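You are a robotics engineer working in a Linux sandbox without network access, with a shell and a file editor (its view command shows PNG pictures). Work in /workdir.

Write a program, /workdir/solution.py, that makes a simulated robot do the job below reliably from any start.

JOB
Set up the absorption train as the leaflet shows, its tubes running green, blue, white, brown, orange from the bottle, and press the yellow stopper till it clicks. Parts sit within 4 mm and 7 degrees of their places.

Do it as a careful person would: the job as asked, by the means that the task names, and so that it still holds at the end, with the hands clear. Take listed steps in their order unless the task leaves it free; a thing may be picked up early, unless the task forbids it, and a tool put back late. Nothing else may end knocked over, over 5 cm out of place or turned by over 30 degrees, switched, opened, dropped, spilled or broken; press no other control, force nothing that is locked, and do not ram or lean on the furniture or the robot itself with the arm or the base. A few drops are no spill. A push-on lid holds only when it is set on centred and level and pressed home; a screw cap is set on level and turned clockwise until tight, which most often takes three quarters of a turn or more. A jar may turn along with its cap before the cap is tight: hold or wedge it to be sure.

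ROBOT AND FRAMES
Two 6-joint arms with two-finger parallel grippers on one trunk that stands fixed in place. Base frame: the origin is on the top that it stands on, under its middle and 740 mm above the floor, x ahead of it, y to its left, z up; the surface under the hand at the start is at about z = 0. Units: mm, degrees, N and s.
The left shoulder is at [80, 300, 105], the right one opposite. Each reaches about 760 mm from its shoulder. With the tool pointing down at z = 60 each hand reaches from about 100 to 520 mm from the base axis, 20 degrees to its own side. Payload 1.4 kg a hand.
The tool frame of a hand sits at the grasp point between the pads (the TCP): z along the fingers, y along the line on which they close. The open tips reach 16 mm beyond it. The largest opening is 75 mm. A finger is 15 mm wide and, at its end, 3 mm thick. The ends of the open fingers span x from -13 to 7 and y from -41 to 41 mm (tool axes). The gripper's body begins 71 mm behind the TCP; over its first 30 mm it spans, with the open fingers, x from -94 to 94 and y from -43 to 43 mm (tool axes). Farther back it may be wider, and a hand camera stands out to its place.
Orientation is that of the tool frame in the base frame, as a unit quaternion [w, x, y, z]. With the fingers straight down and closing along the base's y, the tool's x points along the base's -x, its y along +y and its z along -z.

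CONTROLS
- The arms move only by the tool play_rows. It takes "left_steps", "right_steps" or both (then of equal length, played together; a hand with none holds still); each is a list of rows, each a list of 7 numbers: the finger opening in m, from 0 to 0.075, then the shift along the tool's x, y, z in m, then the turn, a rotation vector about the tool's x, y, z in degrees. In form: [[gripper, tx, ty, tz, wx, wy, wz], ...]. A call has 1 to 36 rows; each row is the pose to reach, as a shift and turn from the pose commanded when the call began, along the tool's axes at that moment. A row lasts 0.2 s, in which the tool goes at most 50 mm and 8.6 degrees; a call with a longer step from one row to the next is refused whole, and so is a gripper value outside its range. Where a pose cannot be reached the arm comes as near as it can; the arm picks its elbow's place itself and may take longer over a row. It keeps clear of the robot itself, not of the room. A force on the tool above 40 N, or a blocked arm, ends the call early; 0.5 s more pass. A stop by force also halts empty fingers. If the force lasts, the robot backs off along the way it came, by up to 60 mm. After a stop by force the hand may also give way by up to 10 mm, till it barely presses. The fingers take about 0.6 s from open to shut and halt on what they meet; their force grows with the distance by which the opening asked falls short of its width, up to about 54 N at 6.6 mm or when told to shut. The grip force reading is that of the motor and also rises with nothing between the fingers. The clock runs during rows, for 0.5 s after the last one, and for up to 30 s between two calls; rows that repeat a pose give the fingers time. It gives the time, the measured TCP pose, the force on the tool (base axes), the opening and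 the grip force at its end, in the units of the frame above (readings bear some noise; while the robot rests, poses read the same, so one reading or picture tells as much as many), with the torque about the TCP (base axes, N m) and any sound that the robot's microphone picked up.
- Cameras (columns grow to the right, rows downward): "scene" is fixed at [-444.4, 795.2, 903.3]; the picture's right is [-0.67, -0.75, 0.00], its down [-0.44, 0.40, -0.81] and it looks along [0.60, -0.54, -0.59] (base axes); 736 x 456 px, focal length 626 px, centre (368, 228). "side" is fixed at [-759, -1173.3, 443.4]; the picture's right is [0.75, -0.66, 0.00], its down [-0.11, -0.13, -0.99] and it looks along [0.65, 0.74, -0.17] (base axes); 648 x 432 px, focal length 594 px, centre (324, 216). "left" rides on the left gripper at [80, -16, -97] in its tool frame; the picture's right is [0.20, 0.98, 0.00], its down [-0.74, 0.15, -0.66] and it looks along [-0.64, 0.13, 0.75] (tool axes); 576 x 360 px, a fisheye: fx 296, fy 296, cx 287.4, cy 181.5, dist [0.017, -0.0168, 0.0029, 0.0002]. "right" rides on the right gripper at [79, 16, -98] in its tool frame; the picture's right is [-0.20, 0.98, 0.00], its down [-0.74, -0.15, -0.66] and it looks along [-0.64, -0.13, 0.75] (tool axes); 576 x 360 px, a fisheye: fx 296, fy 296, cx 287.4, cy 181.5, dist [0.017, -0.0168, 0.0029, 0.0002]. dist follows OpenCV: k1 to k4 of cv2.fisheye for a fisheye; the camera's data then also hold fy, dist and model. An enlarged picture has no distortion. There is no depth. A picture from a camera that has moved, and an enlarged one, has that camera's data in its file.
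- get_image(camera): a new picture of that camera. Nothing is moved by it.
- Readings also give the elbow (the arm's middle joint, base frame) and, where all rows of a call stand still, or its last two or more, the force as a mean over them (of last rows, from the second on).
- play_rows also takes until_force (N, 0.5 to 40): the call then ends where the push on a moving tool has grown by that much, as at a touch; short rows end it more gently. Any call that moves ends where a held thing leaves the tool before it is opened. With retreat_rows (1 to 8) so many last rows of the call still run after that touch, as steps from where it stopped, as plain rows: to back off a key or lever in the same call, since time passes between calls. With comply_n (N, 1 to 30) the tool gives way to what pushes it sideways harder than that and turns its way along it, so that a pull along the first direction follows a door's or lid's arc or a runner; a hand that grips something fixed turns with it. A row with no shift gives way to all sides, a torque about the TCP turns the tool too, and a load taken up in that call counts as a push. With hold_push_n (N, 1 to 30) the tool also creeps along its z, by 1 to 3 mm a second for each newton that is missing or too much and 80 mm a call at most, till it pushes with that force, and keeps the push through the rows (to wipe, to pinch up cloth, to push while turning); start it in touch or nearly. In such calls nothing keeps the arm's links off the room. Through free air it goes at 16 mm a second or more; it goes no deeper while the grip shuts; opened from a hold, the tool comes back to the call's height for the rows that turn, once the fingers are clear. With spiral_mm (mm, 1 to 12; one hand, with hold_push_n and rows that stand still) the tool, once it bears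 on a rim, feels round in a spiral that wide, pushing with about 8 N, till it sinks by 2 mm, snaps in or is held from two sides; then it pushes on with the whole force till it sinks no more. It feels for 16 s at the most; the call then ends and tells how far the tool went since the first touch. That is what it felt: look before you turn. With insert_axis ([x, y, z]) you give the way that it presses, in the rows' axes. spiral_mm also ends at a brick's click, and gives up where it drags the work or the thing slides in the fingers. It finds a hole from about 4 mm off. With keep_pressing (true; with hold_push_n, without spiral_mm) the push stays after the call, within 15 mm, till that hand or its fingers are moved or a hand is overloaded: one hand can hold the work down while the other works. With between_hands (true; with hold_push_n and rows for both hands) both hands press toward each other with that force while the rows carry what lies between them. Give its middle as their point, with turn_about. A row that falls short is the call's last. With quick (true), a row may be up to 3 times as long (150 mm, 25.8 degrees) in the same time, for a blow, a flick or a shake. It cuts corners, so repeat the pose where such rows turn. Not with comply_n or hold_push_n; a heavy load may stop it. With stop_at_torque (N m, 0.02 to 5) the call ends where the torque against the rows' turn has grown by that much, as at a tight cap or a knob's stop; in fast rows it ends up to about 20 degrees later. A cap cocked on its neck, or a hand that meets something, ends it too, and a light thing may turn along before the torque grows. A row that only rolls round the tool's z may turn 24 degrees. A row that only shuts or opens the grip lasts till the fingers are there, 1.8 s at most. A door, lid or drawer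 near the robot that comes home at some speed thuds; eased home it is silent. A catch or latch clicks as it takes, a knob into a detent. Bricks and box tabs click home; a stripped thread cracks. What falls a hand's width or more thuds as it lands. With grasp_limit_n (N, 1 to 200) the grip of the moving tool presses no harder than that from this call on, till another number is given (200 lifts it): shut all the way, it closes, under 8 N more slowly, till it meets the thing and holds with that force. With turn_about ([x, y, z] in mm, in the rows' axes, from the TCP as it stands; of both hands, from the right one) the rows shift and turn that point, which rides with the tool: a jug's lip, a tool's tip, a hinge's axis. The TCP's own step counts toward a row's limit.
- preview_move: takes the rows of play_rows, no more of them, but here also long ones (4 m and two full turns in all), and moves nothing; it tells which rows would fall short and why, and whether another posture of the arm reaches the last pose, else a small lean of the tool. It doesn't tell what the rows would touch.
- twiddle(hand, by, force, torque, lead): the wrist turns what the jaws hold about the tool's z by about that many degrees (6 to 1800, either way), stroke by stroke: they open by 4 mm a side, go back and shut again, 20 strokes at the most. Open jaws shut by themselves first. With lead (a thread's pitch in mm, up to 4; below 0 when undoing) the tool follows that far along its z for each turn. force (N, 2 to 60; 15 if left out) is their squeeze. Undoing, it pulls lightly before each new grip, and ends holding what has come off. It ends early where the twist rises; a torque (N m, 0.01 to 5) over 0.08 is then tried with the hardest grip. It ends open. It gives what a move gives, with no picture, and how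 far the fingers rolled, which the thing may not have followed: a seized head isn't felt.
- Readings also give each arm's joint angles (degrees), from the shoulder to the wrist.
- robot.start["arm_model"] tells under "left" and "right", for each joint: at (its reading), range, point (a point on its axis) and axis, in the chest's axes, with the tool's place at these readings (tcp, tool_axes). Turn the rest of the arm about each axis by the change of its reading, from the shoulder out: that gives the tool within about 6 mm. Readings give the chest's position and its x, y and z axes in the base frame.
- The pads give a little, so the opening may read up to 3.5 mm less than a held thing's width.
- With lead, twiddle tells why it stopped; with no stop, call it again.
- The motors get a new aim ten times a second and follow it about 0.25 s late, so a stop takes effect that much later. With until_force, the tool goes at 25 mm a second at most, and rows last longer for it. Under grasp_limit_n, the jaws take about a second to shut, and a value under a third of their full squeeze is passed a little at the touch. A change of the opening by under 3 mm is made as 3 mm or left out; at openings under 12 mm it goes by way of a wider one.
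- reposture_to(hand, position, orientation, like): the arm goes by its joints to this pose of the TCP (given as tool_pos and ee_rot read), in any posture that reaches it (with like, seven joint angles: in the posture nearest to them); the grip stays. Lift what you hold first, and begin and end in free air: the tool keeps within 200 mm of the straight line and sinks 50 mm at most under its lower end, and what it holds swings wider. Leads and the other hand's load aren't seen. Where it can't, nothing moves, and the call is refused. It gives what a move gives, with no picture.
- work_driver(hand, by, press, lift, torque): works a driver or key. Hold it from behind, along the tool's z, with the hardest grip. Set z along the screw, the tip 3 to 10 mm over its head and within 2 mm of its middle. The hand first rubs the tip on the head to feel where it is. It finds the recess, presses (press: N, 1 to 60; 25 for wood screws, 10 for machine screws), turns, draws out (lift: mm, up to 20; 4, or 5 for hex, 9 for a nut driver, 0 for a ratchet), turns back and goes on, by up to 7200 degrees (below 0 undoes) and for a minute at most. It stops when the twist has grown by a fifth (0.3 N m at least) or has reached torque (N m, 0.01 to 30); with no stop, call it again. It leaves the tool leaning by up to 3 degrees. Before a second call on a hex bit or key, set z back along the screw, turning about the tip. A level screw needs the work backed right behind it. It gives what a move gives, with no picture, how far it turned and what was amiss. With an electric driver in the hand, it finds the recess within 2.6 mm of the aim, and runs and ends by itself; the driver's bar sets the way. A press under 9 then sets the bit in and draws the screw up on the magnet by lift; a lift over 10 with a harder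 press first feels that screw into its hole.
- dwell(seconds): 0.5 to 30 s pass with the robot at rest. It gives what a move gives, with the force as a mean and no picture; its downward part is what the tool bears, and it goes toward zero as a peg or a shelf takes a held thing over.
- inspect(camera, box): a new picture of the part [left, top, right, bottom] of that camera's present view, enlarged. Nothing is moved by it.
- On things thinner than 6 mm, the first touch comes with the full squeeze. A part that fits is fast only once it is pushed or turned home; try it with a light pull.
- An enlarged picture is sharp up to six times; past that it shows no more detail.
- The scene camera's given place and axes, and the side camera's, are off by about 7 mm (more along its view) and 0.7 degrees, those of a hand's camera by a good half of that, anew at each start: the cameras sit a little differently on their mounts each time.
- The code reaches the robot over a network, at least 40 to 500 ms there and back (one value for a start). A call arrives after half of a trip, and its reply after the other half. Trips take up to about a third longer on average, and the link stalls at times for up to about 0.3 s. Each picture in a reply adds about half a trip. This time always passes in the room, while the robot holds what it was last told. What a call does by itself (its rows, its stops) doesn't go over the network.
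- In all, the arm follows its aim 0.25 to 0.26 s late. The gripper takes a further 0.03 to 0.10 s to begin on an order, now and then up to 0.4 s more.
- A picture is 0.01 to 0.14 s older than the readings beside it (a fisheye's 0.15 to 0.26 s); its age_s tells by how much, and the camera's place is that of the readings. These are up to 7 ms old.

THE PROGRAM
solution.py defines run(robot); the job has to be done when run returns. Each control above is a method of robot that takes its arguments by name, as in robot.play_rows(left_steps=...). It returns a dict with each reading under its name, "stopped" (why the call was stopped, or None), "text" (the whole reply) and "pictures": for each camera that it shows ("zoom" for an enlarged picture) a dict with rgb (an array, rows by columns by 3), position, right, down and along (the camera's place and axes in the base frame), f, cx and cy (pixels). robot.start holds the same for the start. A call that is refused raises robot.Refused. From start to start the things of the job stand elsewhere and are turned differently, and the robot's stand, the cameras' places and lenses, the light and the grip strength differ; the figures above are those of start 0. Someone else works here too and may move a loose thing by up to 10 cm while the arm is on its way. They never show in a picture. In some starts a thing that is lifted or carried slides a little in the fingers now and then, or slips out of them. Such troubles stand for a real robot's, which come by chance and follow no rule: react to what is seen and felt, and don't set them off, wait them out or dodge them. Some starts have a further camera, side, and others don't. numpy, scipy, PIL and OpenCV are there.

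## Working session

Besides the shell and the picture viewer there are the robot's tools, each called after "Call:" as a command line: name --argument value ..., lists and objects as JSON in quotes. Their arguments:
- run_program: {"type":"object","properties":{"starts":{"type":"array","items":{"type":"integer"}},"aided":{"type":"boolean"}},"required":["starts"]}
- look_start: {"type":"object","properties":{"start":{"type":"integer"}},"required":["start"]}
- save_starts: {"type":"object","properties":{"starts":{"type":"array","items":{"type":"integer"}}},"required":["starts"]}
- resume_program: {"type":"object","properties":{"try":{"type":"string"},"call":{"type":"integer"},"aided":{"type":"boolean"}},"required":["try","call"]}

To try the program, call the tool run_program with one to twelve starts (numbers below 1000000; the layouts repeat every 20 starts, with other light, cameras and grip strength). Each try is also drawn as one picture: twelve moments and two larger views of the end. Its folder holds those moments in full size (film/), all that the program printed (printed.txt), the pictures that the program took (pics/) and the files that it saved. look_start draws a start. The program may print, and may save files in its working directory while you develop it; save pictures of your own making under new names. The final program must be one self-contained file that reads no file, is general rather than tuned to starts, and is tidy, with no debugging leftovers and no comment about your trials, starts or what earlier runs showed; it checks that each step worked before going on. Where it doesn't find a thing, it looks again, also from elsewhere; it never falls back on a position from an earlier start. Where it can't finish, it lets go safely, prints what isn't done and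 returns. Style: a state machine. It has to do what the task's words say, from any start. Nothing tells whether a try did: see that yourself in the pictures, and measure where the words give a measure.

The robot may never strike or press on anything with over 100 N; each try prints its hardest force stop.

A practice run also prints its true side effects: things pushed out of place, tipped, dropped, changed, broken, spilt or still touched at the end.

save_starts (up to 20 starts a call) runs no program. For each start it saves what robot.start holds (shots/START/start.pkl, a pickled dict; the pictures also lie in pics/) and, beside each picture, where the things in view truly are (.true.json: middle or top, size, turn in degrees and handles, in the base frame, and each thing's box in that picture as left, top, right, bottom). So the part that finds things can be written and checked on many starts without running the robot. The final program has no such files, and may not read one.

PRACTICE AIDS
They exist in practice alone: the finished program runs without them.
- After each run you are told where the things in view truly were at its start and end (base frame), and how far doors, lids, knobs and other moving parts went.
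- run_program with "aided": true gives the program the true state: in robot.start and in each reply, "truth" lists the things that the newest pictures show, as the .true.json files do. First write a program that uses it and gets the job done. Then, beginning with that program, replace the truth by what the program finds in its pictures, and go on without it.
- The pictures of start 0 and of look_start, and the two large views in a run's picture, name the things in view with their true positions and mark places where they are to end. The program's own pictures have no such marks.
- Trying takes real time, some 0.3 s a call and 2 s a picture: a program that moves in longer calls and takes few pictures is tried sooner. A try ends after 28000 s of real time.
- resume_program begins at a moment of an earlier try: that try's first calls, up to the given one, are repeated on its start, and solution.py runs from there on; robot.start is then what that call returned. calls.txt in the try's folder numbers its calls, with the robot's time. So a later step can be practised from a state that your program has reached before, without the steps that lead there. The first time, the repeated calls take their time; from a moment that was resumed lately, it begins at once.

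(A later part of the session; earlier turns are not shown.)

```bash
cd /workdir && cat src/f_planning.py src/g_motion.py
```

```text
# ----------------------------------------------------------------- planning

HOVER = 30.0            # height over a grasp from which the hand comes down, and to which it withdraws
HARDEST_PRESS = 32
ENTRY = 15.0            # height over a seat's mouth to which a part is carried


class Trouble(Exception):
    """A step didn't work out."""


class Space:
    """The free space over the bench."""

    AMPLE = 22.0

    def __init__(self, world, ignored=None):
        standing = [thing for thing in world.things if thing is not ignored and thing.parent not in world.arms]
        self.tree = cKDTree(np.vstack([TRUNK_SKIN] + [apply(thing.place(), thing.shape.skin) for thing in standing]))
        self.floor = world.unknown_below

    def clearance(self, tools, points):
        """For each tool pose, how far the points that ride with the tool keep from everything."""
        placed = apply(tools, points)
        distance = self.tree.query(placed, distance_upper_bound=self.AMPLE)[0]
        return np.minimum(np.minimum(distance, placed[..., 2] - self.floor).min(-1), self.AMPLE)


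def scattered(start, goal, count):
    """Poses above and around the straight way, some of them leaning a little more."""
    places = start @ exp(RANDOM.uniform(-0.4, 1.4, (count, 1)).clip(0, 1) * log(inv(start) @ goal))
    scatter = RANDOM.choice((0, 0.4, 1, 1), (count, 1))
    shifts = np.c_[RANDOM.uniform((-130, -80), (25, 80), (count, 2)) * scatter, 130 * RANDOM.random(count) ** 2]
    leans = RANDOM.uniform(-12, 0, (count, 1)) * scatter * (0, 0, 0, 0, 1, 0)
    return exp(np.pad(shifts, ((0, 0), (0, 3)))) @ places @ exp(leans)


def find_way(arm, goal, space, points):
    """The corners of a clear way that the arm can go, or None.  Two trees of ways grow till they meet."""
    ends = np.array([arm.place(), goal])
    tight = np.minimum(space.clearance(ends, points), 8)

    def free(poses):
        distances = norm(poses[:, None, :3, 3] - ends[:, :3, 3], axis=2)
        need = np.minimum((tight + 0.2 * distances).min(1), space.AMPLE) - 2.5
        good = arm.readings_for(poses)[1] > 0.3
        good[good] = space.clearance(poses[good], points) > need[good]
        return good

    def linked(a, b):
        path = between(a, b, 11, 5)
        return free(path[::4]).all() and free(path).all()

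    def nearest(tree, place):
        return min(tree, key=lambda branch: norm(branch[-1][:3, 3] - place[:3, 3]))

    if linked(*ends):
        return [goal]
    trees = [[ends[0]]], [[goal]]
    for aim in scattered(*ends, 500):
        if not free(aim[None])[0]:
            continue
        branches = [nearest(tree, aim) for tree in trees]
        links = [linked(branch[-1], aim) for branch in branches]
        if all(links):
            way, corners = [ends[0]], branches[0][1:] + [aim] + branches[1][::-1]
            while corners:
                farthest = next((k for k in range(len(corners) - 1, 0, -1) if linked(way[-1], corners[k])), 0)
                way, corners = way + [corners[farthest]], corners[farthest + 1:]
            return way[1:]
        for tree, branch, link in zip(trees, branches, links):
            tree += [branch + [aim]] * int(link)
    return None


def viewpoints(arm, spot, space, swing=0.0):
    """Tool poses from which the spot shows below the fingertips, the best first."""
    outward = heading(spot - arm.chain.foot)
    options = list(itertools.product(range(-80, 81, 10), (20, 25, 30, 40), range(230, 400, 30)))
    options.sort(key=lambda option: abs(option[0] - swing) + 1.5 * option[1] + 0.2 * abs(option[2] - 290))
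    tools = np.array([shift(*spot) @ pointing(outward + azimuth, tilt)
                      @ shift(*-apply(arm.eye(), distance * unit(np.array([[0, -0.3, 1]])))[0])
                      for azimuth, tilt, distance in options])
    for tool in tools[arm.readings_for(tools)[1] > 3]:
        if space.clearance(tool, arm.hull(WIDE_OPEN)) > 15:
            yield tool


class Grip:
    """A way to hold a part: the point held, its width, the spot on the pads, and the hand's directions."""

    def __init__(self, point, width, pad, azimuths, tilts, cost=0.0):
        self.point, self.width, self.opening = np.array(point, float), width, min(width + 16, WIDE_OPEN)
        options = list(itertools.product(azimuths, tilts))
        self.tools = np.array([shift(*point) @ pointing(*option) @ shift(*-np.array(pad)) for option in options])
        self.costs = np.array([cost + 0.1 * tilt for _, tilt in options])


AROUND = np.arange(0, 360, 7.5)
SOCKET_GRIPS = [Grip((0, side * NECK, HEIGHT - 7), 21, (0, 0, 4), AROUND[:24] + half, range(25, 56, 5), 3 * far)
                for side in (-1, 1) for half in (0, 180) for far in [(side > 0) == (half == 0)]]
GRIPS = {
    TUBE: SOCKET_GRIPS,
    BOTTLE: SOCKET_GRIPS + [Grip((0, 0, 88), 40, (0, 0, 0), (90, 270), range(15, 51, 5), -9)],
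    BRIDGE: [Grip((0, 0, 44), 13, (-3, 0, 2), (0, 180), np.arange(35, 61, 2.5))],
    GUARD: [Grip((0, 0, 62), 18, (0, 0, 4), AROUND, range(30, 71, 5))],
    FUNNEL: [Grip((0, 0, 70), 34, (0, 0, 2), AROUND, range(30, 66, 5))],
    STOPPER: [Grip((0, 0, 27), 16, (1, 0, 11), AROUND, np.arange(30, 66, 2.5))],
}


def raised(place, heights):
    return np.array([shift(z=height) @ place for height in heights])


def hidden_share(arm, world, tool, points):
    """The share of the points (base frame) that the arm's camera can't see from this tool pose."""
    back = inv(tool @ arm.eye())
    screens = [(back @ thing.place(), [piece for piece in thing.shape.pieces if piece.hides]) for thing in world.things]
    points = apply(back, points)
    return 1 - (world.unhidden(points, screens) & arm.fisheye.inside(arm.fisheye.pixels(points))).mean()


class Grasp:
    """An arm, a grip, the tool's pose in the part's frame, and the part's turn on its seat."""

    def __init__(self, arm, grip, tool, flip, cost):
        self.arm, self.grip, self.tool, self.flip, self.cost = arm, grip, tool, flip, cost


def give(arm, reads):
    """How far the command must run ahead of the tool for the hardest press; endless if the joints don't allow it."""
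    angles = arm.chain.bearing(arm.chain.solve(reads)[0], HARDEST_PRESS)
    distance = norm((arm.chain.forward(angles)[0] - reads)[:, :3, 3], axis=1)
    return np.where(arm.chain.room(angles) > 0, distance, np.inf)


def choose_grasp(world, part, lift, seat, usual, pressing=False):
    """The best grasp that is in reach and clear at both ends and keeps the seat in view, or None."""
    space, options = Space(world, part), []
    for arm, grip, half_turns in itertools.product(world.arms, GRIPS[part.shape], (0, 1)[:1 + (part.shape is BRIDGE)]):
        flip = turn(z=180 * half_turns)
        stations = raised(part.place(), (0, HOVER, lift))
        if not pressing:
            stations = np.vstack([stations, raised(seat.place() @ flip, (0, HOVER, seat.depth + ENTRY))])
        tools = stations @ grip.tools[:, None]
        outward = (tools[:, :, :2, 2] * unit(tools[:, :, :2, 3] - arm.chain.foot[:2])).sum(-1)
        near = np.flatnonzero(outward.min(1) > -0.3)
        if len(near):
            reads, rooms = arm.readings_for(tools[near].reshape(-1, 4, 4))
            rooms = rooms.reshape(len(near), -1).min(1)
            costs = grip.costs[near] + 0.6 * np.maximum(0, 9 - rooms) + 4 * half_turns + 2 * (arm is not usual)
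            if pressing:
                costs += 0.1 * give(arm, reads[::len(stations)])
            options += [(Grasp(arm, grip, grip.tools[i], flip, cost), tools[i])
                        for i, room, cost in zip(near, rooms, costs) if room > 1.5 and cost < np.inf]
    best = None
    for grasp, tools in sorted(options, key=lambda option: option[0].cost):
        if best and grasp.cost > best.cost:
            break
        clearance = space.clearance(tools, grasp.arm.hull(grasp.grip.opening)).min()
        if clearance > 3.5:
            grasp.cost += 0.8 * max(0, 11 - clearance)
            grasp.cost += 0 if pressing else 10 * hidden_share(grasp.arm, world, tools[-1], seat.rims())
            best = grasp if best is None or grasp.cost < best.cost else best
    return best


# --------------------------------------------------------- moving and looking

class Hands:
    """Moves the arms to true poses and takes pictures into the world model."""

    def __init__(self, robot):
        self.robot = robot
        self.left, self.right = Arm(robot.start, "left"), Arm(robot.start, "right")
        self.world = World([self.left, self.right])
        self.heard = ""

    def play(self, arm, commands, **options):
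        """Command the poses row by row.  Gives whether the arm got through them."""
        for first in range(0, len(commands), 36):
            part = np.array(commands[first:first + 36])
            steps = log(inv(arm.command) @ part) / (1000, 1000, 1000, 1, 1, 1)
            rows = np.c_[np.full(len(part), arm.opening / 1000), steps].tolist()
            reply = self.robot.play_rows(**{arm.name + "_steps": rows}, **options)
            arm.take(reply)
            self.world.arm_moved(arm)
            self.heard = reply.get("heard", "")
            if reply["stopped"] or any("out of reach" in key for key in reply):
                arm.command = arm.read
                return False
            arm.command = part[-1]
        return True

    def set_opening(self, arm, opening, **options):
        arm.opening = opening
        self.play(arm, [arm.command] * 3, **options)

    def travel(self, arm, goal):
        """Go to the goal by a clear way."""
        points = [arm.hull(max(arm.width, arm.opening))]
        points += [apply(thing.local, thing.shape.skin) for thing in self.world.things if thing.parent is arm]
        way = find_way(arm, goal, Space(self.world), np.vstack(points)[::2])
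        if way is None:
            raise Trouble(f"no clear way for the {arm.name} arm")
        commands = [arm.command]
        for corner in arm.readings_for(np.array(way))[0]:
            corner = displaced(corner, arm.lead)
            commands += list(between(commands[-1], corner, 32, 7)) + [corner]
        if self.play(arm, commands[1:]):
            arm.learn_lead()
        elif norm(difference(arm.place(), goal)[:3]) > 10:
            raise Trouble(f"the {arm.name} arm was stopped on its way")

    def guide(self, arm, goals, stride=8, **options):
        """Command the tool straight from goal to goal.  What it meets holds it back, as on a spring."""
        commands = [arm.command]
        for read in arm.readings_for(np.array(goals))[0]:
            commands += list(between(commands[-1], displaced(read, arm.lead), stride, 3))
        return self.play(arm, commands[1:], **options)

    def glide(self, arm, goal):
        """Go straight to the goal through free air."""
        if self.guide(arm, between(arm.place(), goal, 40, 20), 14):
            arm.learn_lead()

    def settle(self, arm, goal, tip=np.eye(4), within=1.0):
        """Work the joints' friction out, till the point tip on the tool is where the goal puts it."""
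        for _ in range(5):
            miss = difference(arm.place() @ tip, goal @ tip)
            if norm(miss[:3]) < within and norm(miss[3:]) < within:
                return
            self.glide(arm, goal)

    def press(self, arm):
        """Bear straight down, harder and harder, till something snaps home.  Gives whether it did."""
        start, trim = arm.read, np.zeros(6)
        angles = arm.chain.solve(start[None])[0]
        for force in range(6, HARDEST_PRESS + 1, 2):
            command = arm.chain.forward(arm.chain.bearing(angles, force) + trim)[0][0]
            through = self.play(arm, list(between(arm.command, command, 10, 3)) + [command])
            snapped = "snap" in self.heard or "click" in self.heard
            if snapped or not through:
                break
            upright = displaced(start, np.r_[0, 0, arm.read[2, 3] - start[2, 3], 0, 0, 0])
            solved = arm.chain.solve(np.array([upright, arm.read]))[0]
            trim += 0.6 * (solved[0] - solved[1])
        self.play(arm, between(arm.command, shift(z=-5) @ start, 10, 3))
        return snapped

    def picture(self, arm, focus=None):
        """A picture of the hand's camera, enlarged round the points focus (base frame) if they allow it."""
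        if focus is not None:
            pixels = arm.fisheye.pixels(apply(inv(arm.place() @ arm.eye()), focus)).clip(0, arm.fisheye.size)
            side = int(np.clip(np.ptp(pixels, axis=0).max() + 40, 150, arm.fisheye.size[1] - 2))
            corner = ((pixels.min(0) + pixels.max(0) - side) / 2).clip(1, arm.fisheye.size - side - 1).astype(int)
            box = [*corner.tolist(), *(corner + side).tolist()]
            return Shot(self.robot.inspect(camera=arm.name, box=box)["pictures"]["zoom"])
        return Shot(self.robot.get_image(camera=arm.name)["pictures"][arm.name])

    def look(self, arm, things, focus=None):
        """Take a picture and fit the things to it.  Gives the picture and those things that showed."""
        shot = self.picture(arm, focus)
        return shot, [thing for thing in things if self.world.locate(arm, shot, thing)]

    def sight_fingers(self, arm, shot):
        """Find the camera's place on the hand from the fingertips."""
        arm.fingers.shape = Fingers(arm.width)
        return self.world.locate(arm, shot, arm.fingers, least=0.6)
```

```bash
cd /workdir && cat src/h_task.py; cat dev/tail.py dev/load.py dev/m.py dev/build.py dev/sub.py
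```

```text
# ----------------------------------------------------------------- the task

ORDER = ["green", "blue", "white", "brown", "orange"]
FILLINGS = np.array([(68, 102, 76), (62, 72, 108), (165, 165, 155), (82, 67, 56), (138, 88, 54)])
IN_SLOT, IN_CUP = [0.5, 0.5, 0.7, 1, 1, 1], [0.4, 0.4, 0.3, 1.2, 1.2, 0.6]
SQUEEZE = 50


def hues(colours):
    """The colours free of the camera's cast, with little weight on their brightness."""
    logs = np.log(np.array(colours) + 5)
    logs -= logs.mean(0)
    return logs - 0.7 * logs.mean(1, keepdims=True)


class Seat:
    """Where a part goes: a place in a holder, or one or two sockets given as (vessel, point)."""

    def __init__(self, holder, local, depth, sockets=()):
        self.holder, self.local, self.depth, self.sockets = holder, local, depth, sockets

    def place(self):
        place = self.holder.place() @ self.local
        if len(self.sockets) == 2:
            first, second = [apply(vessel.place(), np.array([point]))[0] for vessel, point in self.sockets]
            along = unit(second - first)
            across = unit(np.cross(place[:3, 2], along))
            return pose(np.c_[along, across, np.cross(along, across)], (first + second) / 2)
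        return place

    def rims(self):
        """Points just over the mouth or mouths."""
        spots = [vessel.place() @ shift(*point) for vessel, point in self.sockets] or [self.place()]
        return np.vstack([apply(spot, circle(9, self.depth + 1)) for spot in spots])

    def marks(self):
        """The things to look at in order to know the place, the largest first."""
        return list(dict.fromkeys(self.holder.lineage()[::-1] + [vessel for vessel, _ in self.sockets]))


class Step:
    def __init__(self, part, seat, lift, pressing=False):
        self.part, self.seat, self.lift, self.pressing = part, seat, lift, pressing
        self.arm = self.grip = self.grasp = self.flip = None
        self.tries = 0

    def target(self):
        return self.seat.place() @ self.flip


class State(enum.Enum):
    SURVEY, APPROACH, GRASP, LIFT, CARRY, INSERT, PRESS, RELEASE, CHECK, NEXT, GIVE_UP, DONE = range(12)


class Assembly:
    """The state machine.  Each state is the method of that name, which gives the next state."""

    def __init__(self, robot):
        self.hands = Hands(robot)
        self.world, self.left, self.right = self.hands.world, self.hands.left, self.hands.right
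        self.steps, self.state, self.arm = [], State.SURVEY, self.left

    def run(self):
        while self.state is not State.DONE:
            try:
                self.state = getattr(self, self.state.name.lower())()
            except Trouble as trouble:
                print(f"{self.state.name.lower()}: {trouble}")
                self.state = State.GIVE_UP

    @property
    def step(self):
        return self.steps[0]

    # Finding things

    def add(self, name, shape, parent, local, sigmas, pivot=0.0):
        return self.world.put(Thing(name, shape, parent, local), parent, local, sigmas, pivot)

    def visit(self, arm, thing, swing):
        """Bring the thing into the view of the arm's camera, from a direction that differs by the swing."""
        spot = thing.place()[:3, 3] + (0, 0, 0.7 * thing.shape.skin[:, 2].max())
        for tool in itertools.islice(viewpoints(arm, spot, Space(self.world), swing), 1):
            self.hands.travel(arm, tool)
            return True
        return False

    def seek(self, arm, thing, reach, turned):
        """Search for a thing round the place where it is thought to be, till two views agree on it."""
        parent, local = thing.parent, thing.local
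        for swing, grown in ((0, 1), (35, 1), (-35, 1.3), (60, 1.5), (-60, 1.5)):
            self.world.put(thing, parent, local, [reach * grown, reach * grown, 0, 0, 0, turned * grown])
            if self.visit(arm, thing, swing):
                shot = self.hands.picture(arm)
                self.hands.sight_fingers(arm, shot)
                if self.world.locate(arm, shot, thing, anywhere=True) and self.confirm(arm, thing, 30 - swing):
                    return
        raise Trouble(f"the {thing.name} wasn't found")

    def confirm(self, arm, thing, swing):
        if not self.visit(arm, thing, swing):
            return False
        shot = self.hands.picture(arm)
        self.hands.sight_fingers(arm, shot)
        return self.world.locate(arm, shot, thing)

    def name_tubes(self, tubes):
        """Tell the tubes by the colours of their fillings."""
        colours = {tube: [] for tube in tubes}
        filling = np.array([(0, y, z) for y in (-NECK, NECK) for z in range(58, 88, 2)])
        for swing in (0, 30, -30, 55, -55):
            self.visit(self.left, self.stand, swing)
            shot, seen = self.hands.look(self.left, [self.stand] + tubes)
            for tube in set(tubes) & set(seen):
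                points = apply(self.world.view(self.left, tube), filling)
                colour = shot.colour(points[self.world.unhidden(points, self.world.screens(self.left, tube))])
                colours[tube] += [] if colour is None else [colour]
            if all(colours.values()):
                found, known = hues([np.mean(colours[tube], axis=0) for tube in tubes]), hues(FILLINGS)
                order = min(itertools.permutations(range(5)), key=lambda order: norm(found[list(order)] - known))
                print([np.mean(colours[tube], axis=0) for tube in tubes], order, norm(found[list(order)] - known))
                for colour, index in zip(ORDER, order):
                    tubes[index].name = colour + " tube"
                return [tubes[index] for index in order]
        raise Trouble("the tubes' colours couldn't be told")

    def park(self, arm):
        side = np.sign(arm.chain.foot[1])
        self.hands.travel(arm, shift(*arm.chain.foot) @ turn(z=35 * side) @ shift(270, 0, 250) @ pointing(0, 40))

    # States

    def survey(self):
        left, right = self.left, self.right
        for arm in (left, right):
            outward = heading(arm.read[:3, 3] - arm.chain.foot)
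            goal = shift(*arm.read[:2, 3], 205) @ pointing(outward, 28)
            self.hands.play(arm, between(arm.command, goal, 25, 7))
        across = turn(z=-90)
        self.stand = self.add("tube stand", STAND, None, shift(330, 400) @ across, np.zeros(6))
        tubes = [self.add("tube", TUBE, self.stand, slot, IN_SLOT, 40) for slot in STAND_SLOTS]
        self.seek(left, self.stand, 65, 6)
        bottle = self.add("bottle", BOTTLE, self.stand, shift(0, -115, TRAY_FLOOR), np.zeros(6))
        self.seek(left, bottle, 30, 10)
        tubes = self.name_tubes(tubes)
        self.rack = self.add("rack", RACK, None, shift(270, self.stand.place()[1, 3] - 330) @ across, np.zeros(6))
        self.seek(left, self.rack, 55, 6)
        self.park(left)
        self.tray = self.add("tray", TRAY, None, self.rack.place() @ shift(325, 35), np.zeros(6))
        bridges = [self.add("bridge", BRIDGE, self.tray, shift(*cup, 5), IN_CUP, PLUG) for cup in BRIDGE_CUPS]
        guard, funnel, stopper = [
            self.add(name, shape, self.tray, shift(*cup, 5), IN_CUP[:5] + [0], PLUG) for name, shape, cup in
            (("guard tube", GUARD, GUARD_CUP), ("funnel", FUNNEL, FUNNEL_CUP), ("stopper", STOPPER, STOPPER_CUP))]
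        self.seek(right, self.tray, 45, 8)
        if sum(bool(self.confirm(right, self.rack, swing)) for swing in (0, 35)) == 0:
            self.seek(right, self.rack, 45, 8)
        self.world.unknown_below = 0.0
        self.park(right)

        vessels, neck = [bottle] + tubes, HEIGHT - PLUG
        for index, vessel in enumerate(vessels):
            seat = Seat(self.rack, shift((index - 2.5) * PITCH, 0, RACK_FLOOR), RACK_TOP - RACK_FLOOR)
            self.steps.append(Step(vessel, seat, 20 if vessel is bottle else STAND_TOP + 10))
        for bridge, index in zip(bridges, (1, 3, 0, 2, 4)):
            y = NECK if index % 2 else -NECK
            sockets = [(vessel, (0, y, neck)) for vessel in vessels[index:index + 2]]
            seat = Seat(self.rack, shift((index - 2) * PITCH, y, RACK_FLOOR + neck), PLUG, sockets)
            self.steps.append(Step(bridge, seat, HOVER))
        for part, holder, local in ((guard, tubes[-1], shift(0, NECK, neck)), (funnel, bottle, shift(0, NECK, neck)),
                                    (stopper, funnel, shift(z=104 - PLUG))):
            self.steps.append(Step(part, Seat(holder, local, PLUG), HOVER))
        self.steps.append(Step(stopper, self.steps[-1].seat, 0, pressing=True))
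        return State.APPROACH

    def approach(self):
        """Choose a grasp, go over it and find the part anew."""
        step, part = self.step, self.step.part
        choice = choose_grasp(self.world, part, step.lift, step.seat, self.arm, step.pressing)
        if choice is None:
            raise Trouble(f"no grasp found for the {part.name}")
        step.arm, step.grip, step.grasp, step.flip = choice.arm, choice.grip, choice.tool, choice.flip
        if step.arm is not self.arm:
            self.park(self.arm)
        self.arm = arm = step.arm
        arm.opening = step.grip.opening
        self.hands.travel(arm, shift(z=HOVER) @ part.place() @ step.grasp)
        if part not in self.hands.look(arm, part.lineage()[::-1], apply(part.place(), part.shape.skin))[1]:
            raise Trouble(f"the {part.name} isn't where it was")
        return State.GRASP

    def grasp(self):
        step, arm, part = self.step, self.step.arm, self.step.part
        self.hands.settle(arm, shift(z=HOVER) @ part.place() @ step.grasp, within=3)
        self.hands.glide(arm, part.place() @ step.grasp)
        shot, _ = self.hands.look(arm, [part], apply(part.place(), part.shape.skin))
        self.hands.sight_fingers(arm, shot)
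        self.hands.settle(arm, part.place() @ step.grasp, within=1.6)
        held = inv(arm.place()) @ part.place()
        self.hands.set_opening(arm, 0, grasp_limit_n=SQUEEZE)
        if not -4.5 < arm.width - step.grip.width < 2.5:
            raise Trouble(f"the fingers didn't close on the {part.name}")
        self.world.put(part, arm, held, [1.2, 1.2, 1.2, 2, 2, 2], step.grip.point[2])
        return State.PRESS if step.pressing else State.LIFT

    def lift(self):
        step, arm, part = self.step, self.step.arm, self.step.part
        self.hands.glide(arm, shift(z=step.lift) @ arm.place())
        if not self.hands.look(arm, [part], apply(part.place(), part.shape.skin))[1]:
            raise Trouble(f"the {part.name} isn't in the hand")
        return State.CARRY

    def over_seat(self, height):
        """The tool's pose that holds the part this high over its seat."""
        return shift(z=height) @ self.step.target() @ inv(self.step.part.local)

    def look_at_seat(self):
        step, arm, part = self.step, self.step.arm, self.step.part
        mouth = apply(step.target(), part.shape.skin[part.shape.skin[:, 2] < step.seat.depth]) + (0, 0, -10)
        focus = None if step.seat.depth > PLUG else np.vstack([mouth, apply(part.place(), part.shape.skin)])
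        self.world.loosen(part, [0.3, 0.3, 0.3, 0.5, 0.5, 0.5], step.grip.point[2])
        return self.hands.look(arm, step.seat.marks() + [part], focus)[1]

    def carry(self):
        step, arm = self.step, self.step.arm
        goal = self.over_seat(step.seat.depth + ENTRY)
        if step.seat.depth > PLUG:
            goal = shift(*-45 * unit(goal[:2, 2])) @ goal
        self.hands.travel(arm, goal)
        seen = self.look_at_seat()
        if step.part not in seen or len(seen) < 2:
            raise Trouble(f"the {step.part.name} and its place aren't both seen")
        return State.INSERT

    def corner_first(self, height, inset, lean):
        """The tool's pose that holds the bottle with one corner low and set in from its pocket's corner."""
        corner = np.array([20.0, -31.0, 0.0])
        tipped = shift(*corner - inset * np.sign(corner)) @ turn(x=lean, y=lean) @ shift(*-corner)
        return shift(z=height) @ self.step.seat.place() @ tipped @ self.step.flip @ inv(self.step.part.local)

    def height(self):
        """How high the held part is over its seat."""
        return (inv(self.step.target()) @ self.step.part.place())[2, 3]

    def insert(self):
        step, arm, part = self.step, self.step.arm, self.step.part
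        depth = step.seat.depth
        self.hands.glide(arm, self.over_seat(depth + 12))
        self.look_at_seat()
        if part.shape is BOTTLE:
            self.hands.settle(arm, self.corner_first(depth + 4, 2.8, 5), part.local)
            self.look_at_seat()
            self.hands.settle(arm, self.corner_first(depth + 4, 2.8, 5), part.local)
            print(difference(self.corner_first(depth + 4, 2.8, 5) @ part.local, part.place()))
            self.hands.guide(arm, [self.corner_first(depth - 6, 2.8, 5)], 3)
            print(difference(self.corner_first(depth - 6, 2.8, 5) @ part.local, part.place()))
            print(self.height())
            self.hands.guide(arm, [self.corner_first(depth - 7, -4, 5), self.corner_first(depth - 16, -4, 4)], 2)
            print(self.height())
            self.hands.guide(arm, [self.corner_first(depth - 22, 0, 0)], 2)
        else:
            self.hands.settle(arm, self.over_seat(depth + 3), part.local)
            self.hands.guide(arm, [self.over_seat(max(depth - 22, 0))], 4)
        print(self.height())
        if self.height() > depth - 7:
            raise Trouble(f"the {part.name} doesn't go in")
        self.hands.guide(arm, [self.over_seat(15), self.over_seat(-8)] if depth > PLUG else [self.over_seat(-8)])
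        print(self.height())
        self.look_at_seat()
        print(self.height())
        return State.RELEASE

    def press(self):
        if not self.hands.press(self.step.arm):
            raise Trouble("the stopper didn't click")
        return State.RELEASE

    def release(self):
        step, arm, part = self.step, self.step.arm, self.step.part
        self.hands.guide(arm, [shift(z=-2) @ arm.place()])
        local = inv(step.seat.holder.place()) @ step.target()
        self.hands.set_opening(arm, step.grip.opening)
        arm.lead = np.zeros(6)
        self.world.put(part, step.seat.holder, local, [1, 1, 1.5, 1.5, 1.5, 1.5], step.seat.depth)
        self.hands.glide(arm, shift(z=HOVER) @ arm.place())
        return State.CHECK

    def check(self):
        step, arm, part = self.step, self.step.arm, self.step.part
        if part not in self.hands.look(arm, step.seat.marks() + [part], apply(part.place(), part.shape.skin))[1]:
            raise Trouble(f"the {part.name} isn't on its seat")
        print(f"{part.name} placed", difference(step.target(), part.place()).round(1))
        return State.NEXT

    def next(self):
        self.steps.pop(0)
        if not self.steps:
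            self.park(self.arm)
        return State.APPROACH if self.steps else State.DONE

    def give_up(self):
        print("Not done:", ", ".join(step.part.name for step in self.steps))
        return State.DONE


def run(robot):
    Assembly(robot).run()
# ---- development hooks
import pickle, time, os, io, traceback
np.set_printoptions(precision=1, suppress=True, linewidth=200)
SHARED = {n: v for n, v in list(globals().items()) if isinstance(v, Shape)}
SHARED.update({f"grip{n}{i}": g for n, s in list(SHARED.items()) for i, g in enumerate(GRIPS.get(s, []))})
class _P(pickle.Pickler):
    def persistent_id(s, o):
        if isinstance(o, Spy): return "robot"
        if isinstance(o, (Shape, Grip)):
            for n, v in SHARED.items():
                if v is o: return n
        if isinstance(o, State): return "state:" + o.name
        if isinstance(o, type) and globals().get(o.__name__) is o: return "class:" + o.__name__
    def reducer_override(s, o):
        if isinstance(o, Shot): return (Shot, (o.picture,))
        return NotImplemented
class _U(pickle.Unpickler):
    robot = None
    def persistent_load(s, n):
        if n == "robot": return s.robot
        if n.startswith("state:"): return State[n[6:]]
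        if n.startswith("class:"): return globals()[n[6:]]
        return SHARED[n]
def dump(o, name):
    with open(name, "wb") as f: _P(f).dump(o)
def undump(name, robot=None):
    u = _U(open(name, "rb")); u.robot = robot; return u.load()
class Spy:
    def __init__(s, robot): s.robot, s.start, s.Refused, s.calls, s.truth, s.time = robot, robot.start, robot.Refused, 0, {}, 0
    def __getattr__(s, n):
        f = getattr(s.robot, n)
        def call(**k):
            s.calls += 1
            r = f(**k); s.last = r; s.time = r.get("time", s.time)
            if r.get("truth"): s.truth = r["truth"]
            return r
        return call
DEV = type("D", (), dict(n=0, fits=[], moves=[], shot=None, spy=None, verbose=1, a=None))
_shot = Shot.__init__
def shot_init(s, p): _shot(s, p); s.picture = p
Shot.__init__ = shot_init
def draw(world, arm, shot, fits):
    im = shot.rgb.copy()
    for t, share, anywhere in fits:
        v = world.view(arm, t); E = world.edges(shot, t, v, world.screens(arm, t) if t in world.things else [], anywhere)
        if len(E) == 0: continue
        u, n = shot.project(v, E); d, c = shot.nearest_edges(u, n, E[:, 6:], 2)
        for p, ok in zip(u, c * np.exp(-d * d)):
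            cv2.circle(im, (int(p[0] * 16), int(p[1] * 16)), 10, (0, 255, 255) if ok > 0.4 else (255, 0, 255) if share else (255, 0, 0), -1, cv2.LINE_AA, 4)
    return np.ascontiguousarray(im[::-1, ::-1])
_pic = Hands.picture
def picture(s, arm, focus=None):
    shot = _pic(s, arm, focus); DEV.n = DEV.spy.calls; DEV.fits = []
    dump((DEV.a, arm, shot), f"look{DEV.n:03d}.pkl"); return shot
Hands.picture = picture
_loc = World.locate
def locate(s, arm, shot, thing, anywhere=False, **k):
    before = s.view(arm, thing); t = time.time(); r = _loc(s, arm, shot, thing, anywhere, **k)
    if DEV.spy is None: return r
    DEV.fits.append((thing, r, anywhere)); d = log(inv(before) @ s.view(arm, thing))
    print(f"    [{DEV.n}] {arm.name[0]} {thing.name} {r:.2f} d={d}" + (f" {time.time()-t:.0f}s" if time.time() - t > 1 else ""))
    im = draw(s, arm, shot, DEV.fits)
    cv2.putText(im, f"{DEV.n} " + " ".join(f"{t.name[:6]}:{r:.2f}" for t, r, _ in DEV.fits), (3, 14), 0, 0.45, (255, 255, 0), 1, cv2.LINE_AA)
    cv2.imwrite(f"o{DEV.n:03d}.jpg", im[..., ::-1], [1, 92]); return r
World.locate = locate
_play = Hands.play
def play(s, arm, commands, **k):
    goal = commands[-1]; start = arm.read; r = _play(s, arm, commands, **k); last = DEV.spy.last
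    DEV.moves.append((DEV.spy.calls, arm.name, goal, arm.read, arm.force, r))
    extra = {a: b for a, b in last.items() if not any(w in a for w in ("left", "right", "chest", "pictures", "text", "time", "truth", "so far")) and b}
    if extra: builtins.print(f"[{DEV.spy.calls}]", DEV.a.state.name, str(extra)[:150])
    if DEV.verbose or not r or extra:
        print(f"  ({DEV.spy.calls}) {arm.name[0]} n={len(commands)} at {arm.place()[:3, 3]} lag {difference(goal, arm.read)} F {arm.force} w {arm.width} g {last[arm.name + '_gripper_force']}", k or "", "" if r else "SHORT " + str([a for a in last if "reach" in a]), extra or "")
    return r
Hands.play = play
def wrap(name):
    f = getattr(Assembly, name)
    def g(s):
        if DEV.spy is None: return f(s)
        dump((s, DEV.spy.calls), f"state{DEV.spy.calls:03d}.pkl")
        print(f"== {name} {s.step.part.name if s.steps else ''} call {DEV.spy.calls} t={DEV.spy.time}")
        if STOP_AT and s.steps and STOP_AT(s, name): return State.DONE
        r = f(s)
        if name == "approach" and s.step.grip is not None:
            z = (s.step.part.place() @ s.step.grasp)[:3, 2]; print(f"   grasp az {heading(z):.0f} tilt {angle(z, np.array([0, 0, -1])):.0f} point {s.step.grip.point}")
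        return r
    setattr(Assembly, name, g)
for st in State:
    if st is not State.DONE: wrap(st.name.lower())
RESUME, STOP_AT, AFTER = None, None, None
import builtins
def print(*a, file=None, **k):
    if DEV.spy is None: return builtins.print(*a, **k)
    with open("log.txt", "a") as f: builtins.print(*a, file=f)
    line = " ".join(map(str, a))
    if LOUD or line[:1].isalpha() and "placed" not in line: builtins.print(f"[{DEV.spy.calls}]", line[:200])
LOUD = False
def run(robot):
    DEV.spy = spy = Spy(robot)
    try:
        if RESUME:
            a, spy.calls = undump(RESUME, spy)
        else:
            a = Assembly(spy)
        DEV.a = a
        if "experiment" in globals(): experiment(a)
        else: a.run()
        if AFTER: AFTER(a)
    except Exception: builtins.print(traceback.format_exc()[-700:])
    pickle.dump(DEV.moves, open("moves.pkl", "wb"))
    print("real", time.process_time())
import sys,types,pickle,json,time,glob,os
sys.path.insert(0,'/workdir/dev')
from build import source
open('/workdir/tmp/sol.py','w').write(source()+'\n\n'+open('/workdir/dev/tail.py').read())
sys.path.insert(0,'/workdir/tmp')
import sol
from sol import *
from PIL import Image
np.set_printoptions(precision=2,suppress=True,linewidth=200)
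def overlay(world,arm,shot,things,scale=1,anywhere=False):
    im=cv2.resize(shot.rgb,None,fx=scale,fy=scale,interpolation=cv2.INTER_CUBIC)
    for t in things:
        v=world.view(arm,t); E=world.edges(shot,t,v,world.screens(arm,t) if t in world.things else [],anywhere)
        if len(E)==0: continue
        u,n=shot.project(v,E); d,c=shot.nearest_edges(u,n,E[:,6:],2)
        for p,ok in zip(u,c*np.exp(-d*d)):
            p=(p+.5)*scale-.5; cv2.circle(im,(int(p[0]*16),int(p[1]*16)),10,(0,255,255) if ok>0.4 else (255,0,255),-1,cv2.LINE_AA,4)
    return np.ascontiguousarray(im[::-1,::-1])
def sheet(ims,cols,out='/workdir/tmp/a.png'):
    w=max(i.shape[1] for i in ims); h=max(i.shape[0] for i in ims)
    W=np.zeros((h*((len(ims)+cols-1)//cols),w*cols,3),np.uint8)
    for k,i in enumerate(ims): W[(k//cols)*h:(k//cols)*h+i.shape[0],(k%cols)*w:(k%cols)*w+i.shape[1]]=i
    Image.fromarray(W).save(out)

def rundir(r): r=str(r); return glob.glob('/workdir/runs/%03d_start%s'%(int(r.split('.')[0]),r.split('.')[1] if '.' in r else '*'))[0]
def getlook(run,n): return sol.undump(f'{rundir(run)}/look{n:03d}.pkl')
def getstate(run,n): return sol.undump(f'{rundir(run)}/state{n:03d}.pkl')[0]
def named(a,name): return [t for t in a.world.things if t.name.startswith(name)]
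def fitshape(cases,make,p,steps,rounds=3,doubt=np.diag([2,2,2,1.5,1.5,1.5])**2):
    """cases: (world,arm,shot,thing); coordinate descent on shape parameters"""
    views=[w.view(a,t) for w,a,sh,t in cases]; scr=[w.screens(a,t) for w,a,sh,t in cases]
    def merit(p,keep=False):
        S=make(**p); tot=[]
        for k,(w,a,sh,t) in enumerate(cases):
            t.shape=S; at=lambda v:w.edges(sh,t,v,scr[k])
            st,_,share,n=sh.polish(views[k],doubt,np.zeros(6),at); tot.append(share)
            if keep: views[k]=views[k]@exp(st)
        return np.mean(tot)
    best=merit(p,True); steps=dict(steps)
    for r in range(rounds):
        for k,s in steps.items():
            c=[(merit({**p,k:p[k]+s*m}),m) for m in(-3,-2,-1,1,2,3)]
            v,m=max(c)
            if v>best: p[k]=round(p[k]+s*m,2); best=merit(p,True)
        steps={k:s*.6 for k,s in steps.items()}; print(round(best,3),p)
    S=make(**p); ims=[]
    for k,(w,a,sh,t) in enumerate(cases):
        t.shape=S; t.local=t.local@inv(w.view(a,t))@views[k]; ims.append(overlay(w,a,sh,[t]))
    return ims
import sys,glob,cv2,numpy as np
# usage: m.py run cols scale n n n ...   (overlays; p123 = raw picture; f3 = film)
R=lambda r:glob.glob('/workdir/runs/%03d_start%s'%(int(r.split('.')[0]),r.split('.')[1] if '.' in r else '*'))[0]; run=R(sys.argv[1]); cols=int(sys.argv[2]); sc=float(sys.argv[3]); ims=[]
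for n in sys.argv[4:]:
    if ':' in n: run=R(n.split(':')[0]); n=n.split(':')[1]
    if n[0]=='f': im=cv2.imread(sorted(glob.glob(run+'/film/*.*g'))[int(n[1:])])
    else: im=cv2.imread(f'{run}/o{int(n):03d}.jpg')
    ims.append(cv2.resize(im,None,fx=sc,fy=sc,interpolation=cv2.INTER_AREA if sc<1 else cv2.INTER_CUBIC))
w=max(i.shape[1] for i in ims); rows=[]
for k in range(0,len(ims),cols):
    r=ims[k:k+cols]; W=np.zeros((max(i.shape[0] for i in r),w*cols,3),np.uint8)
    for j,i in enumerate(r): W[:i.shape[0],j*w:j*w+i.shape[1]]=i
    rows.append(W)
cv2.imwrite('/workdir/tmp/a.png',np.vstack(rows))
import sys,glob
def source(): return ''.join(open(f).read() for f in sorted(glob.glob('/workdir/src/*.py')))
if __name__=='__main__':
    s=source()
    for extra in sys.argv[1:]: s+='\n\n'+(open(f'/workdir/dev/{extra}.py').read() if extra.isidentifier() else extra+'\n')
    open('/workdir/solution.py','w').write(s)
def sub(f,a,b):
    import glob
    f=glob.glob(f'/workdir/src/{f}*')[0] if '/' not in f else f
    s=open(f).read(); assert s.count(a)==1,(f,a,s.count(a)); open(f,'w').write(s.replace(a,b))
```

```bash
cd /workdir; cat tmp/b1.py; cat dev/dry.py dev/lay.py dev/exp.py; ls runs; du -sh runs; df -h . | tail -1
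```

```text
import sys; sys.path.insert(0,'dev')
from load import *
a,arm,sh=getlook('21.3',169); t=a.step.part; w=a.world
v0=w.view(arm,t); scr=w.screens(arm,t); ims=[overlay(w,arm,sh,[t],1.5)]
l0=t.local.copy(); at=lambda v:w.edges(sh,t,v,scr)
D=np.diag([3,2,2,2,2,2])**2
res=[]
for dx in (-4,-2,0,2,4):
  for dy in (-2,0):
    st,left,share,n=sh.polish(v0,D,np.array([dx,dy,0,0,0,0.]),at); res.append((share,st)); print(dx,dy,st,round(share,2),round(n),np.sqrt(np.diag(left)))
st=max(res,key=lambda r:r[0])[1]; t.local=l0@exp(st); ims.append(overlay(w,arm,sh,[t],1.5))
sheet(ims,2)
import sys; sys.path.insert(0,'/workdir/dev')
from load import *
from lay import layouts
LAY=layouts()
class FakeRobot:
    Refused=Exception
    def __init__(s,i): s.start=pickle.load(open(f'/workdir/shots/{i}/start.pkl','rb'))
def make(i):
    """an Assembly whose survey is taken from the truth, without moving"""
    a=Assembly(Spy(FakeRobot(i))); L=LAY[i]
    P=lambda v,z=0: shift(v[0],v[1],z)@turn(z=v[2])
    def seek(arm,t,*_):
        if t.shape is RACK: t.local=P(L['absorption rack'])
        if t.shape is TRAY: t.local=P(L['bridge tray'])
        if t.shape is STAND: t.local=P(L['orange'])
    a.seek=seek; a.confirm=lambda *k: True; a.park=lambda arm: None; a.hands.play=lambda *k,**kw: True
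    def nt(tubes):
        for n,t in zip(['white','green','orange','brown','blue'][::-1],tubes): t.name=n+' tube'
        return [named(a,c)[0] for c in ORDER]
    a.name_tubes=nt
    import io,contextlib
    with contextlib.redirect_stdout(io.StringIO()): sol.dump=lambda *k:None; a.survey()
    return a
def desc(part,g,seat):
    if g is None: return 'NONE'
    z=(part.place()@g.tool)[:3,2]; z2=(seat@g.flip@g.tool)[:3,2]
    return f"{g.arm.name[0]}{heading(z):4.0f}>{heading(z2):3.0f} t{angle(z,np.array([0,0,-1])):2.0f} c{g.cost:2.0f}"
if __name__=='__main__':
  for i in map(int,sys.argv[1:]) if len(sys.argv)>1 else range(20):
    a=make(i); out=[]
    for st in a.steps:
        if st.part.shape in (FUNNEL,STOPPER,BOTTLE) or st.part.name in('green tube','orange tube'):
            g=choose_grasp(a.world,st.part,st.lift,st.seat,a.arm,st.pressing); a.arm=g.arm if g else a.arm
            out.append(st.part.name[:1]+':'+desc(st.part,g,st.seat.place()))
        a.world.put(st.part,st.seat.holder,st.seat.local,np.ones(6))
    print(f'{i:2d}',' | '.join(out),flush=True)
import json,glob,numpy as np
def layouts():
    out=[]
    for i in range(20):
        L={'bridges':[]}
        for f in sorted(glob.glob(f'/workdir/shots/{i}/pics/000_*.true.json'))[::-1]:
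          for t in json.load(open(f))['things']:
            v=np.array(t['centre'][:2]+[t['yaw']])
            if t['name']=='glass bridge':
                if not any(np.allclose(v,b) for b in L['bridges']): L['bridges'].append(v)
            else: L[t['name'].replace(' absorption tube','')]=v
        if 'bridge tray' not in L:
            v=L['funnel stopper']; y=L['bridges'][0][2]; c,s=np.cos(np.radians(y)),np.sin(np.radians(y))
            L['bridge tray']=np.array([v[0]-c*58+s*35,v[1]-s*58-c*35,y])
        out.append(L)
    return out
RESUME='/workdir/runs/016_start0/state356.pkl'
def experiment(a):
    H=a.hands; st=a.step; part=st.part
    a.release(); a.check(); a.park(a.right)
    arm=st.arm=a.left; arm.opening=st.grip.opening
    out=heading(part.place()[:3,3]-arm.chain.foot)
    st.grasp=inv(part.place())@shift(*part.place()[:3,3])@shift(z=27)@pointing(out,40)@shift(-1,0,-11)
    H.travel(arm,shift(z=20)@part.place()@st.grasp)
    H.look(arm,part.lineage()[::-1],apply(part.place(),part.shape.skin))
    global HOVER; HOVER=20
    a.grasp()
    r0=arm.read.copy(); ch=arm.chain
    q0=ch.solve(r0[None])[0]; tools,points,axes=ch.forward(q0)
    J=np.concatenate([np.cross(axes[0],tools[0,:3,3]-points[0])*np.pi/180,axes[0]],axis=1).T   # per degree
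    KP=np.array([80,80,80,10,10,10.])
    per=np.degrees(-J[2]*180/np.pi/1000/KP)
    print(q0,per)
    trim=np.zeros(6)
    for F in range(6,40,2):
        cmd=ch.forward(q0+per*F+trim)[0][0]
        ok=H.play(arm,list(between(arm.command,cmd,10,3))+[cmd])
        miss=difference(arm.read,r0); print(F,-miss,arm.force,DEV.spy.last[arm.name+'_torque'],'dq',q0+per*F+trim-arm.angles)
        miss[2]=0; trim+=0.6*np.linalg.solve(J,miss)
        if not ok: break
    H.play(arm,list(between(arm.command,r0,10,3))+[r0])
    a.look_at_seat(); print(a.height())
002_start3
003_start0
004_start0
005_start0
006_start0
007_start0
008_start0
009_start0
010_start0
011_start0
012_start0
013_start0
014_start0
015_start0
016_start0
017_start0
018_start0
019_start0
020_start0
021_start1
021_start2
021_start3
021_start4
021_start5
021_start6
021_start7
021_start8
1.6G	runs
/dev/vda        252G  3.2G   79G   4% /
```

```bash
cd /workdir && python3 dev/m.py 21.3 2 1.2 165 169 173 14:182 2>&1 | tail -3; ls runs/021_start3 | tr '\n' ' '; tail -40 runs/021_start3/log.txt
```

```text
               ~~~~~~~~~~^^^^^^^^^^^^^^^^^^^^^^^^^^^^^^^^^^^^^^^^^^^^^^^^^^^^^^^^^^^^^^^^^^^^^^^^^^^^^^^
cv2.error: OpenCV(4.12.0) /io/opencv/modules/imgproc/src/resize.cpp:4208: error: (-215:Assertion failed) !ssize.empty() in function 'resize'

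calls.txt film film.png log.txt look004.pkl look006.pkl look008.pkl look010.pkl look012.pkl look014.pkl look016.pkl look019.pkl look021.pkl look023.pkl look025.pkl look028.pkl look031.pkl look034.pkl look036.pkl look038.pkl look042.pkl look047.pkl look051.pkl look053.pkl look055.pkl look058.pkl look060.pkl look062.pkl look068.pkl look072.pkl look074.pkl look077.pkl look080.pkl look082.pkl look084.pkl look090.pkl look094.pkl look096.pkl look098.pkl look101.pkl look103.pkl look105.pkl look111.pkl look115.pkl look117.pkl look119.pkl look122.pkl look124.pkl look126.pkl look132.pkl look136.pkl look138.pkl look140.pkl look143.pkl look145.pkl look147.pkl look153.pkl look157.pkl look160.pkl look163.pkl look169.pkl look171.pkl look173.pkl moves.pkl o004.jpg o006.jpg o008.jpg o010.jpg o012.jpg o014.jpg o016.jpg o019.jpg o021.jpg o023.jpg o025.jpg o028.jpg o031.jpg o034.jpg o036.jpg o038.jpg o042.jpg o047.jpg o051.jpg o053.jpg o055.jpg o058.jpg o060.jpg o062.jpg o068.jpg o072.jpg o074.jpg o077.jpg o080.jpg o082.jpg o084.jpg o090.jpg o094.jpg o096.jpg o098.jpg o101.jpg o103.jpg o105.jpg o111.jpg o115.jpg o117.jpg o119.jpg o122.jpg o124.jpg o126.jpg o132.jpg o136.jpg o138.jpg o140.jpg o143.jpg o145.jpg o147.jpg o153.jpg o157.jpg o160.jpg o163.jpg o169.jpg o171.jpg o173.jpg pics printed.txt solution.py state000.pkl state026.pkl state028.pkl state032.pkl state034.pkl state036.pkl state047.pkl state050.pkl state051.pkl state053.pkl state056.pkl state058.pkl state060.pkl state068.pkl state071.pkl state072.pkl state074.pkl state078.pkl state080.pkl state082.pkl state090.pkl state093.pkl state094.pkl state096.pkl state099.pkl state101.pkl state103.pkl state111.pkl state114.pkl state115.pkl state117.pkl state120.pkl state122.pkl state124.pkl state132.pkl state135.pkl state136.pkl state138.pkl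 state141.pkl state143.pkl state145.pkl state153.pkl state156.pkl state157.pkl state160.pkl state167.pkl state169.pkl state171.pkl state179.pkl   (158) l n=18 at [280.4 455.7 247.4] lag [-0.6  1.  -0.4 -0.2  0.3  0.1] F [-0.2 -0.4 -0.3] w 36.7 g 0.1   
  (159) r n=9 at [ 217.1 -314.8   82.2] lag [ 2.1  1.1  1.2  0.3 -0.6 -0. ] F [ 0.2 -0.4  0.3] w 29.5 g 0.1   
    [160] r tray 0.78 d=[ 1.2 -3.2 -3.7 -0.2 -1.8  1.3]
    [160] r bridge 0.87 d=[-1.7 -0.   1.7 -0.6  1.4 -0.8]
   grasp az -91 tilt 34 point [ 0.  0. 44.]
== grasp bridge call 160 t=266.6
  (161) r n=1 at [ 214.5 -315.2   81. ] lag [ 1.8  1.3  1.   0.1 -0.7 -0.2] F [ 0.3 -0.8  0.9] w 29.5 g 0.1   
  (162) r n=3 at [ 212.8 -314.9   50.4] lag [ 0.7  1.7  1.3  0.  -0.5  0.1] F [1.9 0.5 2. ] w 29.5 g 0.0   
    [163] r bridge 0.89 d=[-1.3  2.6  0.1  0.1  0.  -0.1]
    [163] r fingers 0.87 d=[-0.   0.1  0.1  0.1  0.   0.1]
  (164) r n=1 at [ 211.2 -316.9   48.5] lag [-1.8 -0.5 -0.3 -0.5  0.3  0.3] F [-2.3 -0.6 -1.4] w 29.5 g 0.1   
  (165) r n=1 at [ 212.5 -316.1   48.9] lag [-2.2 -0.9 -0.9 -0.4  0.6  0.1] F [-0.2 -0.3 -0.1] w 29.5 g 0.1   
  (166) r n=1 at [ 213.5 -315.    49.3] lag [-2.1 -0.4 -1.3 -0.3  0.6  0. ] F [-0.4  0.9 -0.9] w 29.5 g 0.0   
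  (167) r n=3 at [ 213.5 -315.5   49.5] lag [-2.1 -0.9 -1.1 -0.3  0.6  0. ] F [0.3 0.  1. ] w 11.0 g 54.8 {'grasp_limit_n': 50}  
== lift bridge call 167 t=275.0
  (168) r n=3 at [ 216.2 -315.1   77.7] lag [ 0.6 -0.1 -2.7 -0.2  0.3  0. ] F [-0.1 -0.6 -0.9] w 11.3 g 53.4   
    [169] r bridge 0.53 d=[ 3.4 -2.1 -1.4 -1.2 -0.9 -0.2]
== carry bridge call 169 t=276.5
  (170) r n=28 at [291.1 101.3 198.4] lag [-1.1 -1.9 -0.6  0.  -0.2 -0.3] F [-1.2 -0.8 -1.5] w 11.0 g 53.9   
    [171] r rack 0.89 d=[ 1.8  1.  -2.1 -0.2 -0.4 -0.1]
    [171] r green tube 0.79 d=[-0.3 -0.2 -0.4 -0.2  0.1  0.1]
    [171] r blue tube 0.79 d=[-0.2  0.  -0.2 -0.5  0.   0. ]
    [171] r bridge 0.64 d=[-0.4  0.   0.3 -0.1  0.2  0.1]
== insert bridge call 171 t=283.6
  (172) r n=1 at [291.  103.2 195.5] lag [-1.8 -1.7  0.8 -0.1 -0.2 -0.2] F [0.2 1.2 1. ] w 11.3 g 53.5   
    [173] r rack 0.94 d=[ 0.5  0.6  0.1  0.  -0.1 -0. ]
    [173] r green tube 0.82 d=[ 0.2  0.1 -0.1 -0.  -0.  -0. ]
    [173] r blue tube 0.76 d=[ 0.  -0.   0.1 -0.1  0.   0.1]
    [173] r bridge 0.56 d=[ 0.2 -0.  -0.1  0.  -0.1  0. ]
  (174) r n=1 at [292.1 103.9 181.4] lag [-1.2 -1.  -3.1 -0.4  0.1 -0.2] F [-3.9 -3.1 -3.6] w 11.0 g 54.1   
  (175) r n=1 at [291.2 104.8 185. ] lag [-1.9  0.1 -1.7 -0.3  0.1  0. ] F [ 1.   2.6 -0.1] w 11.0 g 53.2   
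  (176) r n=1 at [292.8 104.1 184.8] lag [-0.6  0.4 -1.7 -0.3  0.2  0.1] F [-0.9  0.3 -1. ] w 11.0 g 53.6   
  (177) r n=1 at [293.1 103.9 184.8] lag [ 0.4  0.6 -1.6 -0.3  0.2  0.1] F [ 0.8  0.8 -0.3] w 11.3 g 54.4   
  (178) r n=1 at [292.3 103.2 183.5] lag [ 0.5  0.2 -3.  -0.4  0.3  0.1] F [1.2 1.8 0.7] w 11.0 g 53.5   
  (179) r n=4 at [291.3 102.2 180.3] lag [-0.2 -1.   8.   0.8 -0.6 -0. ] F [1.5 0.5 3.5] w 11.3 g 53.4   
10.66505179946634
insert: the bridge doesn't go in
== give_up bridge call 179 t=293.4
Not done: bridge, bridge, bridge, bridge, bridge, guard tube, funnel, stopper, stopper
real 33.522527998
```

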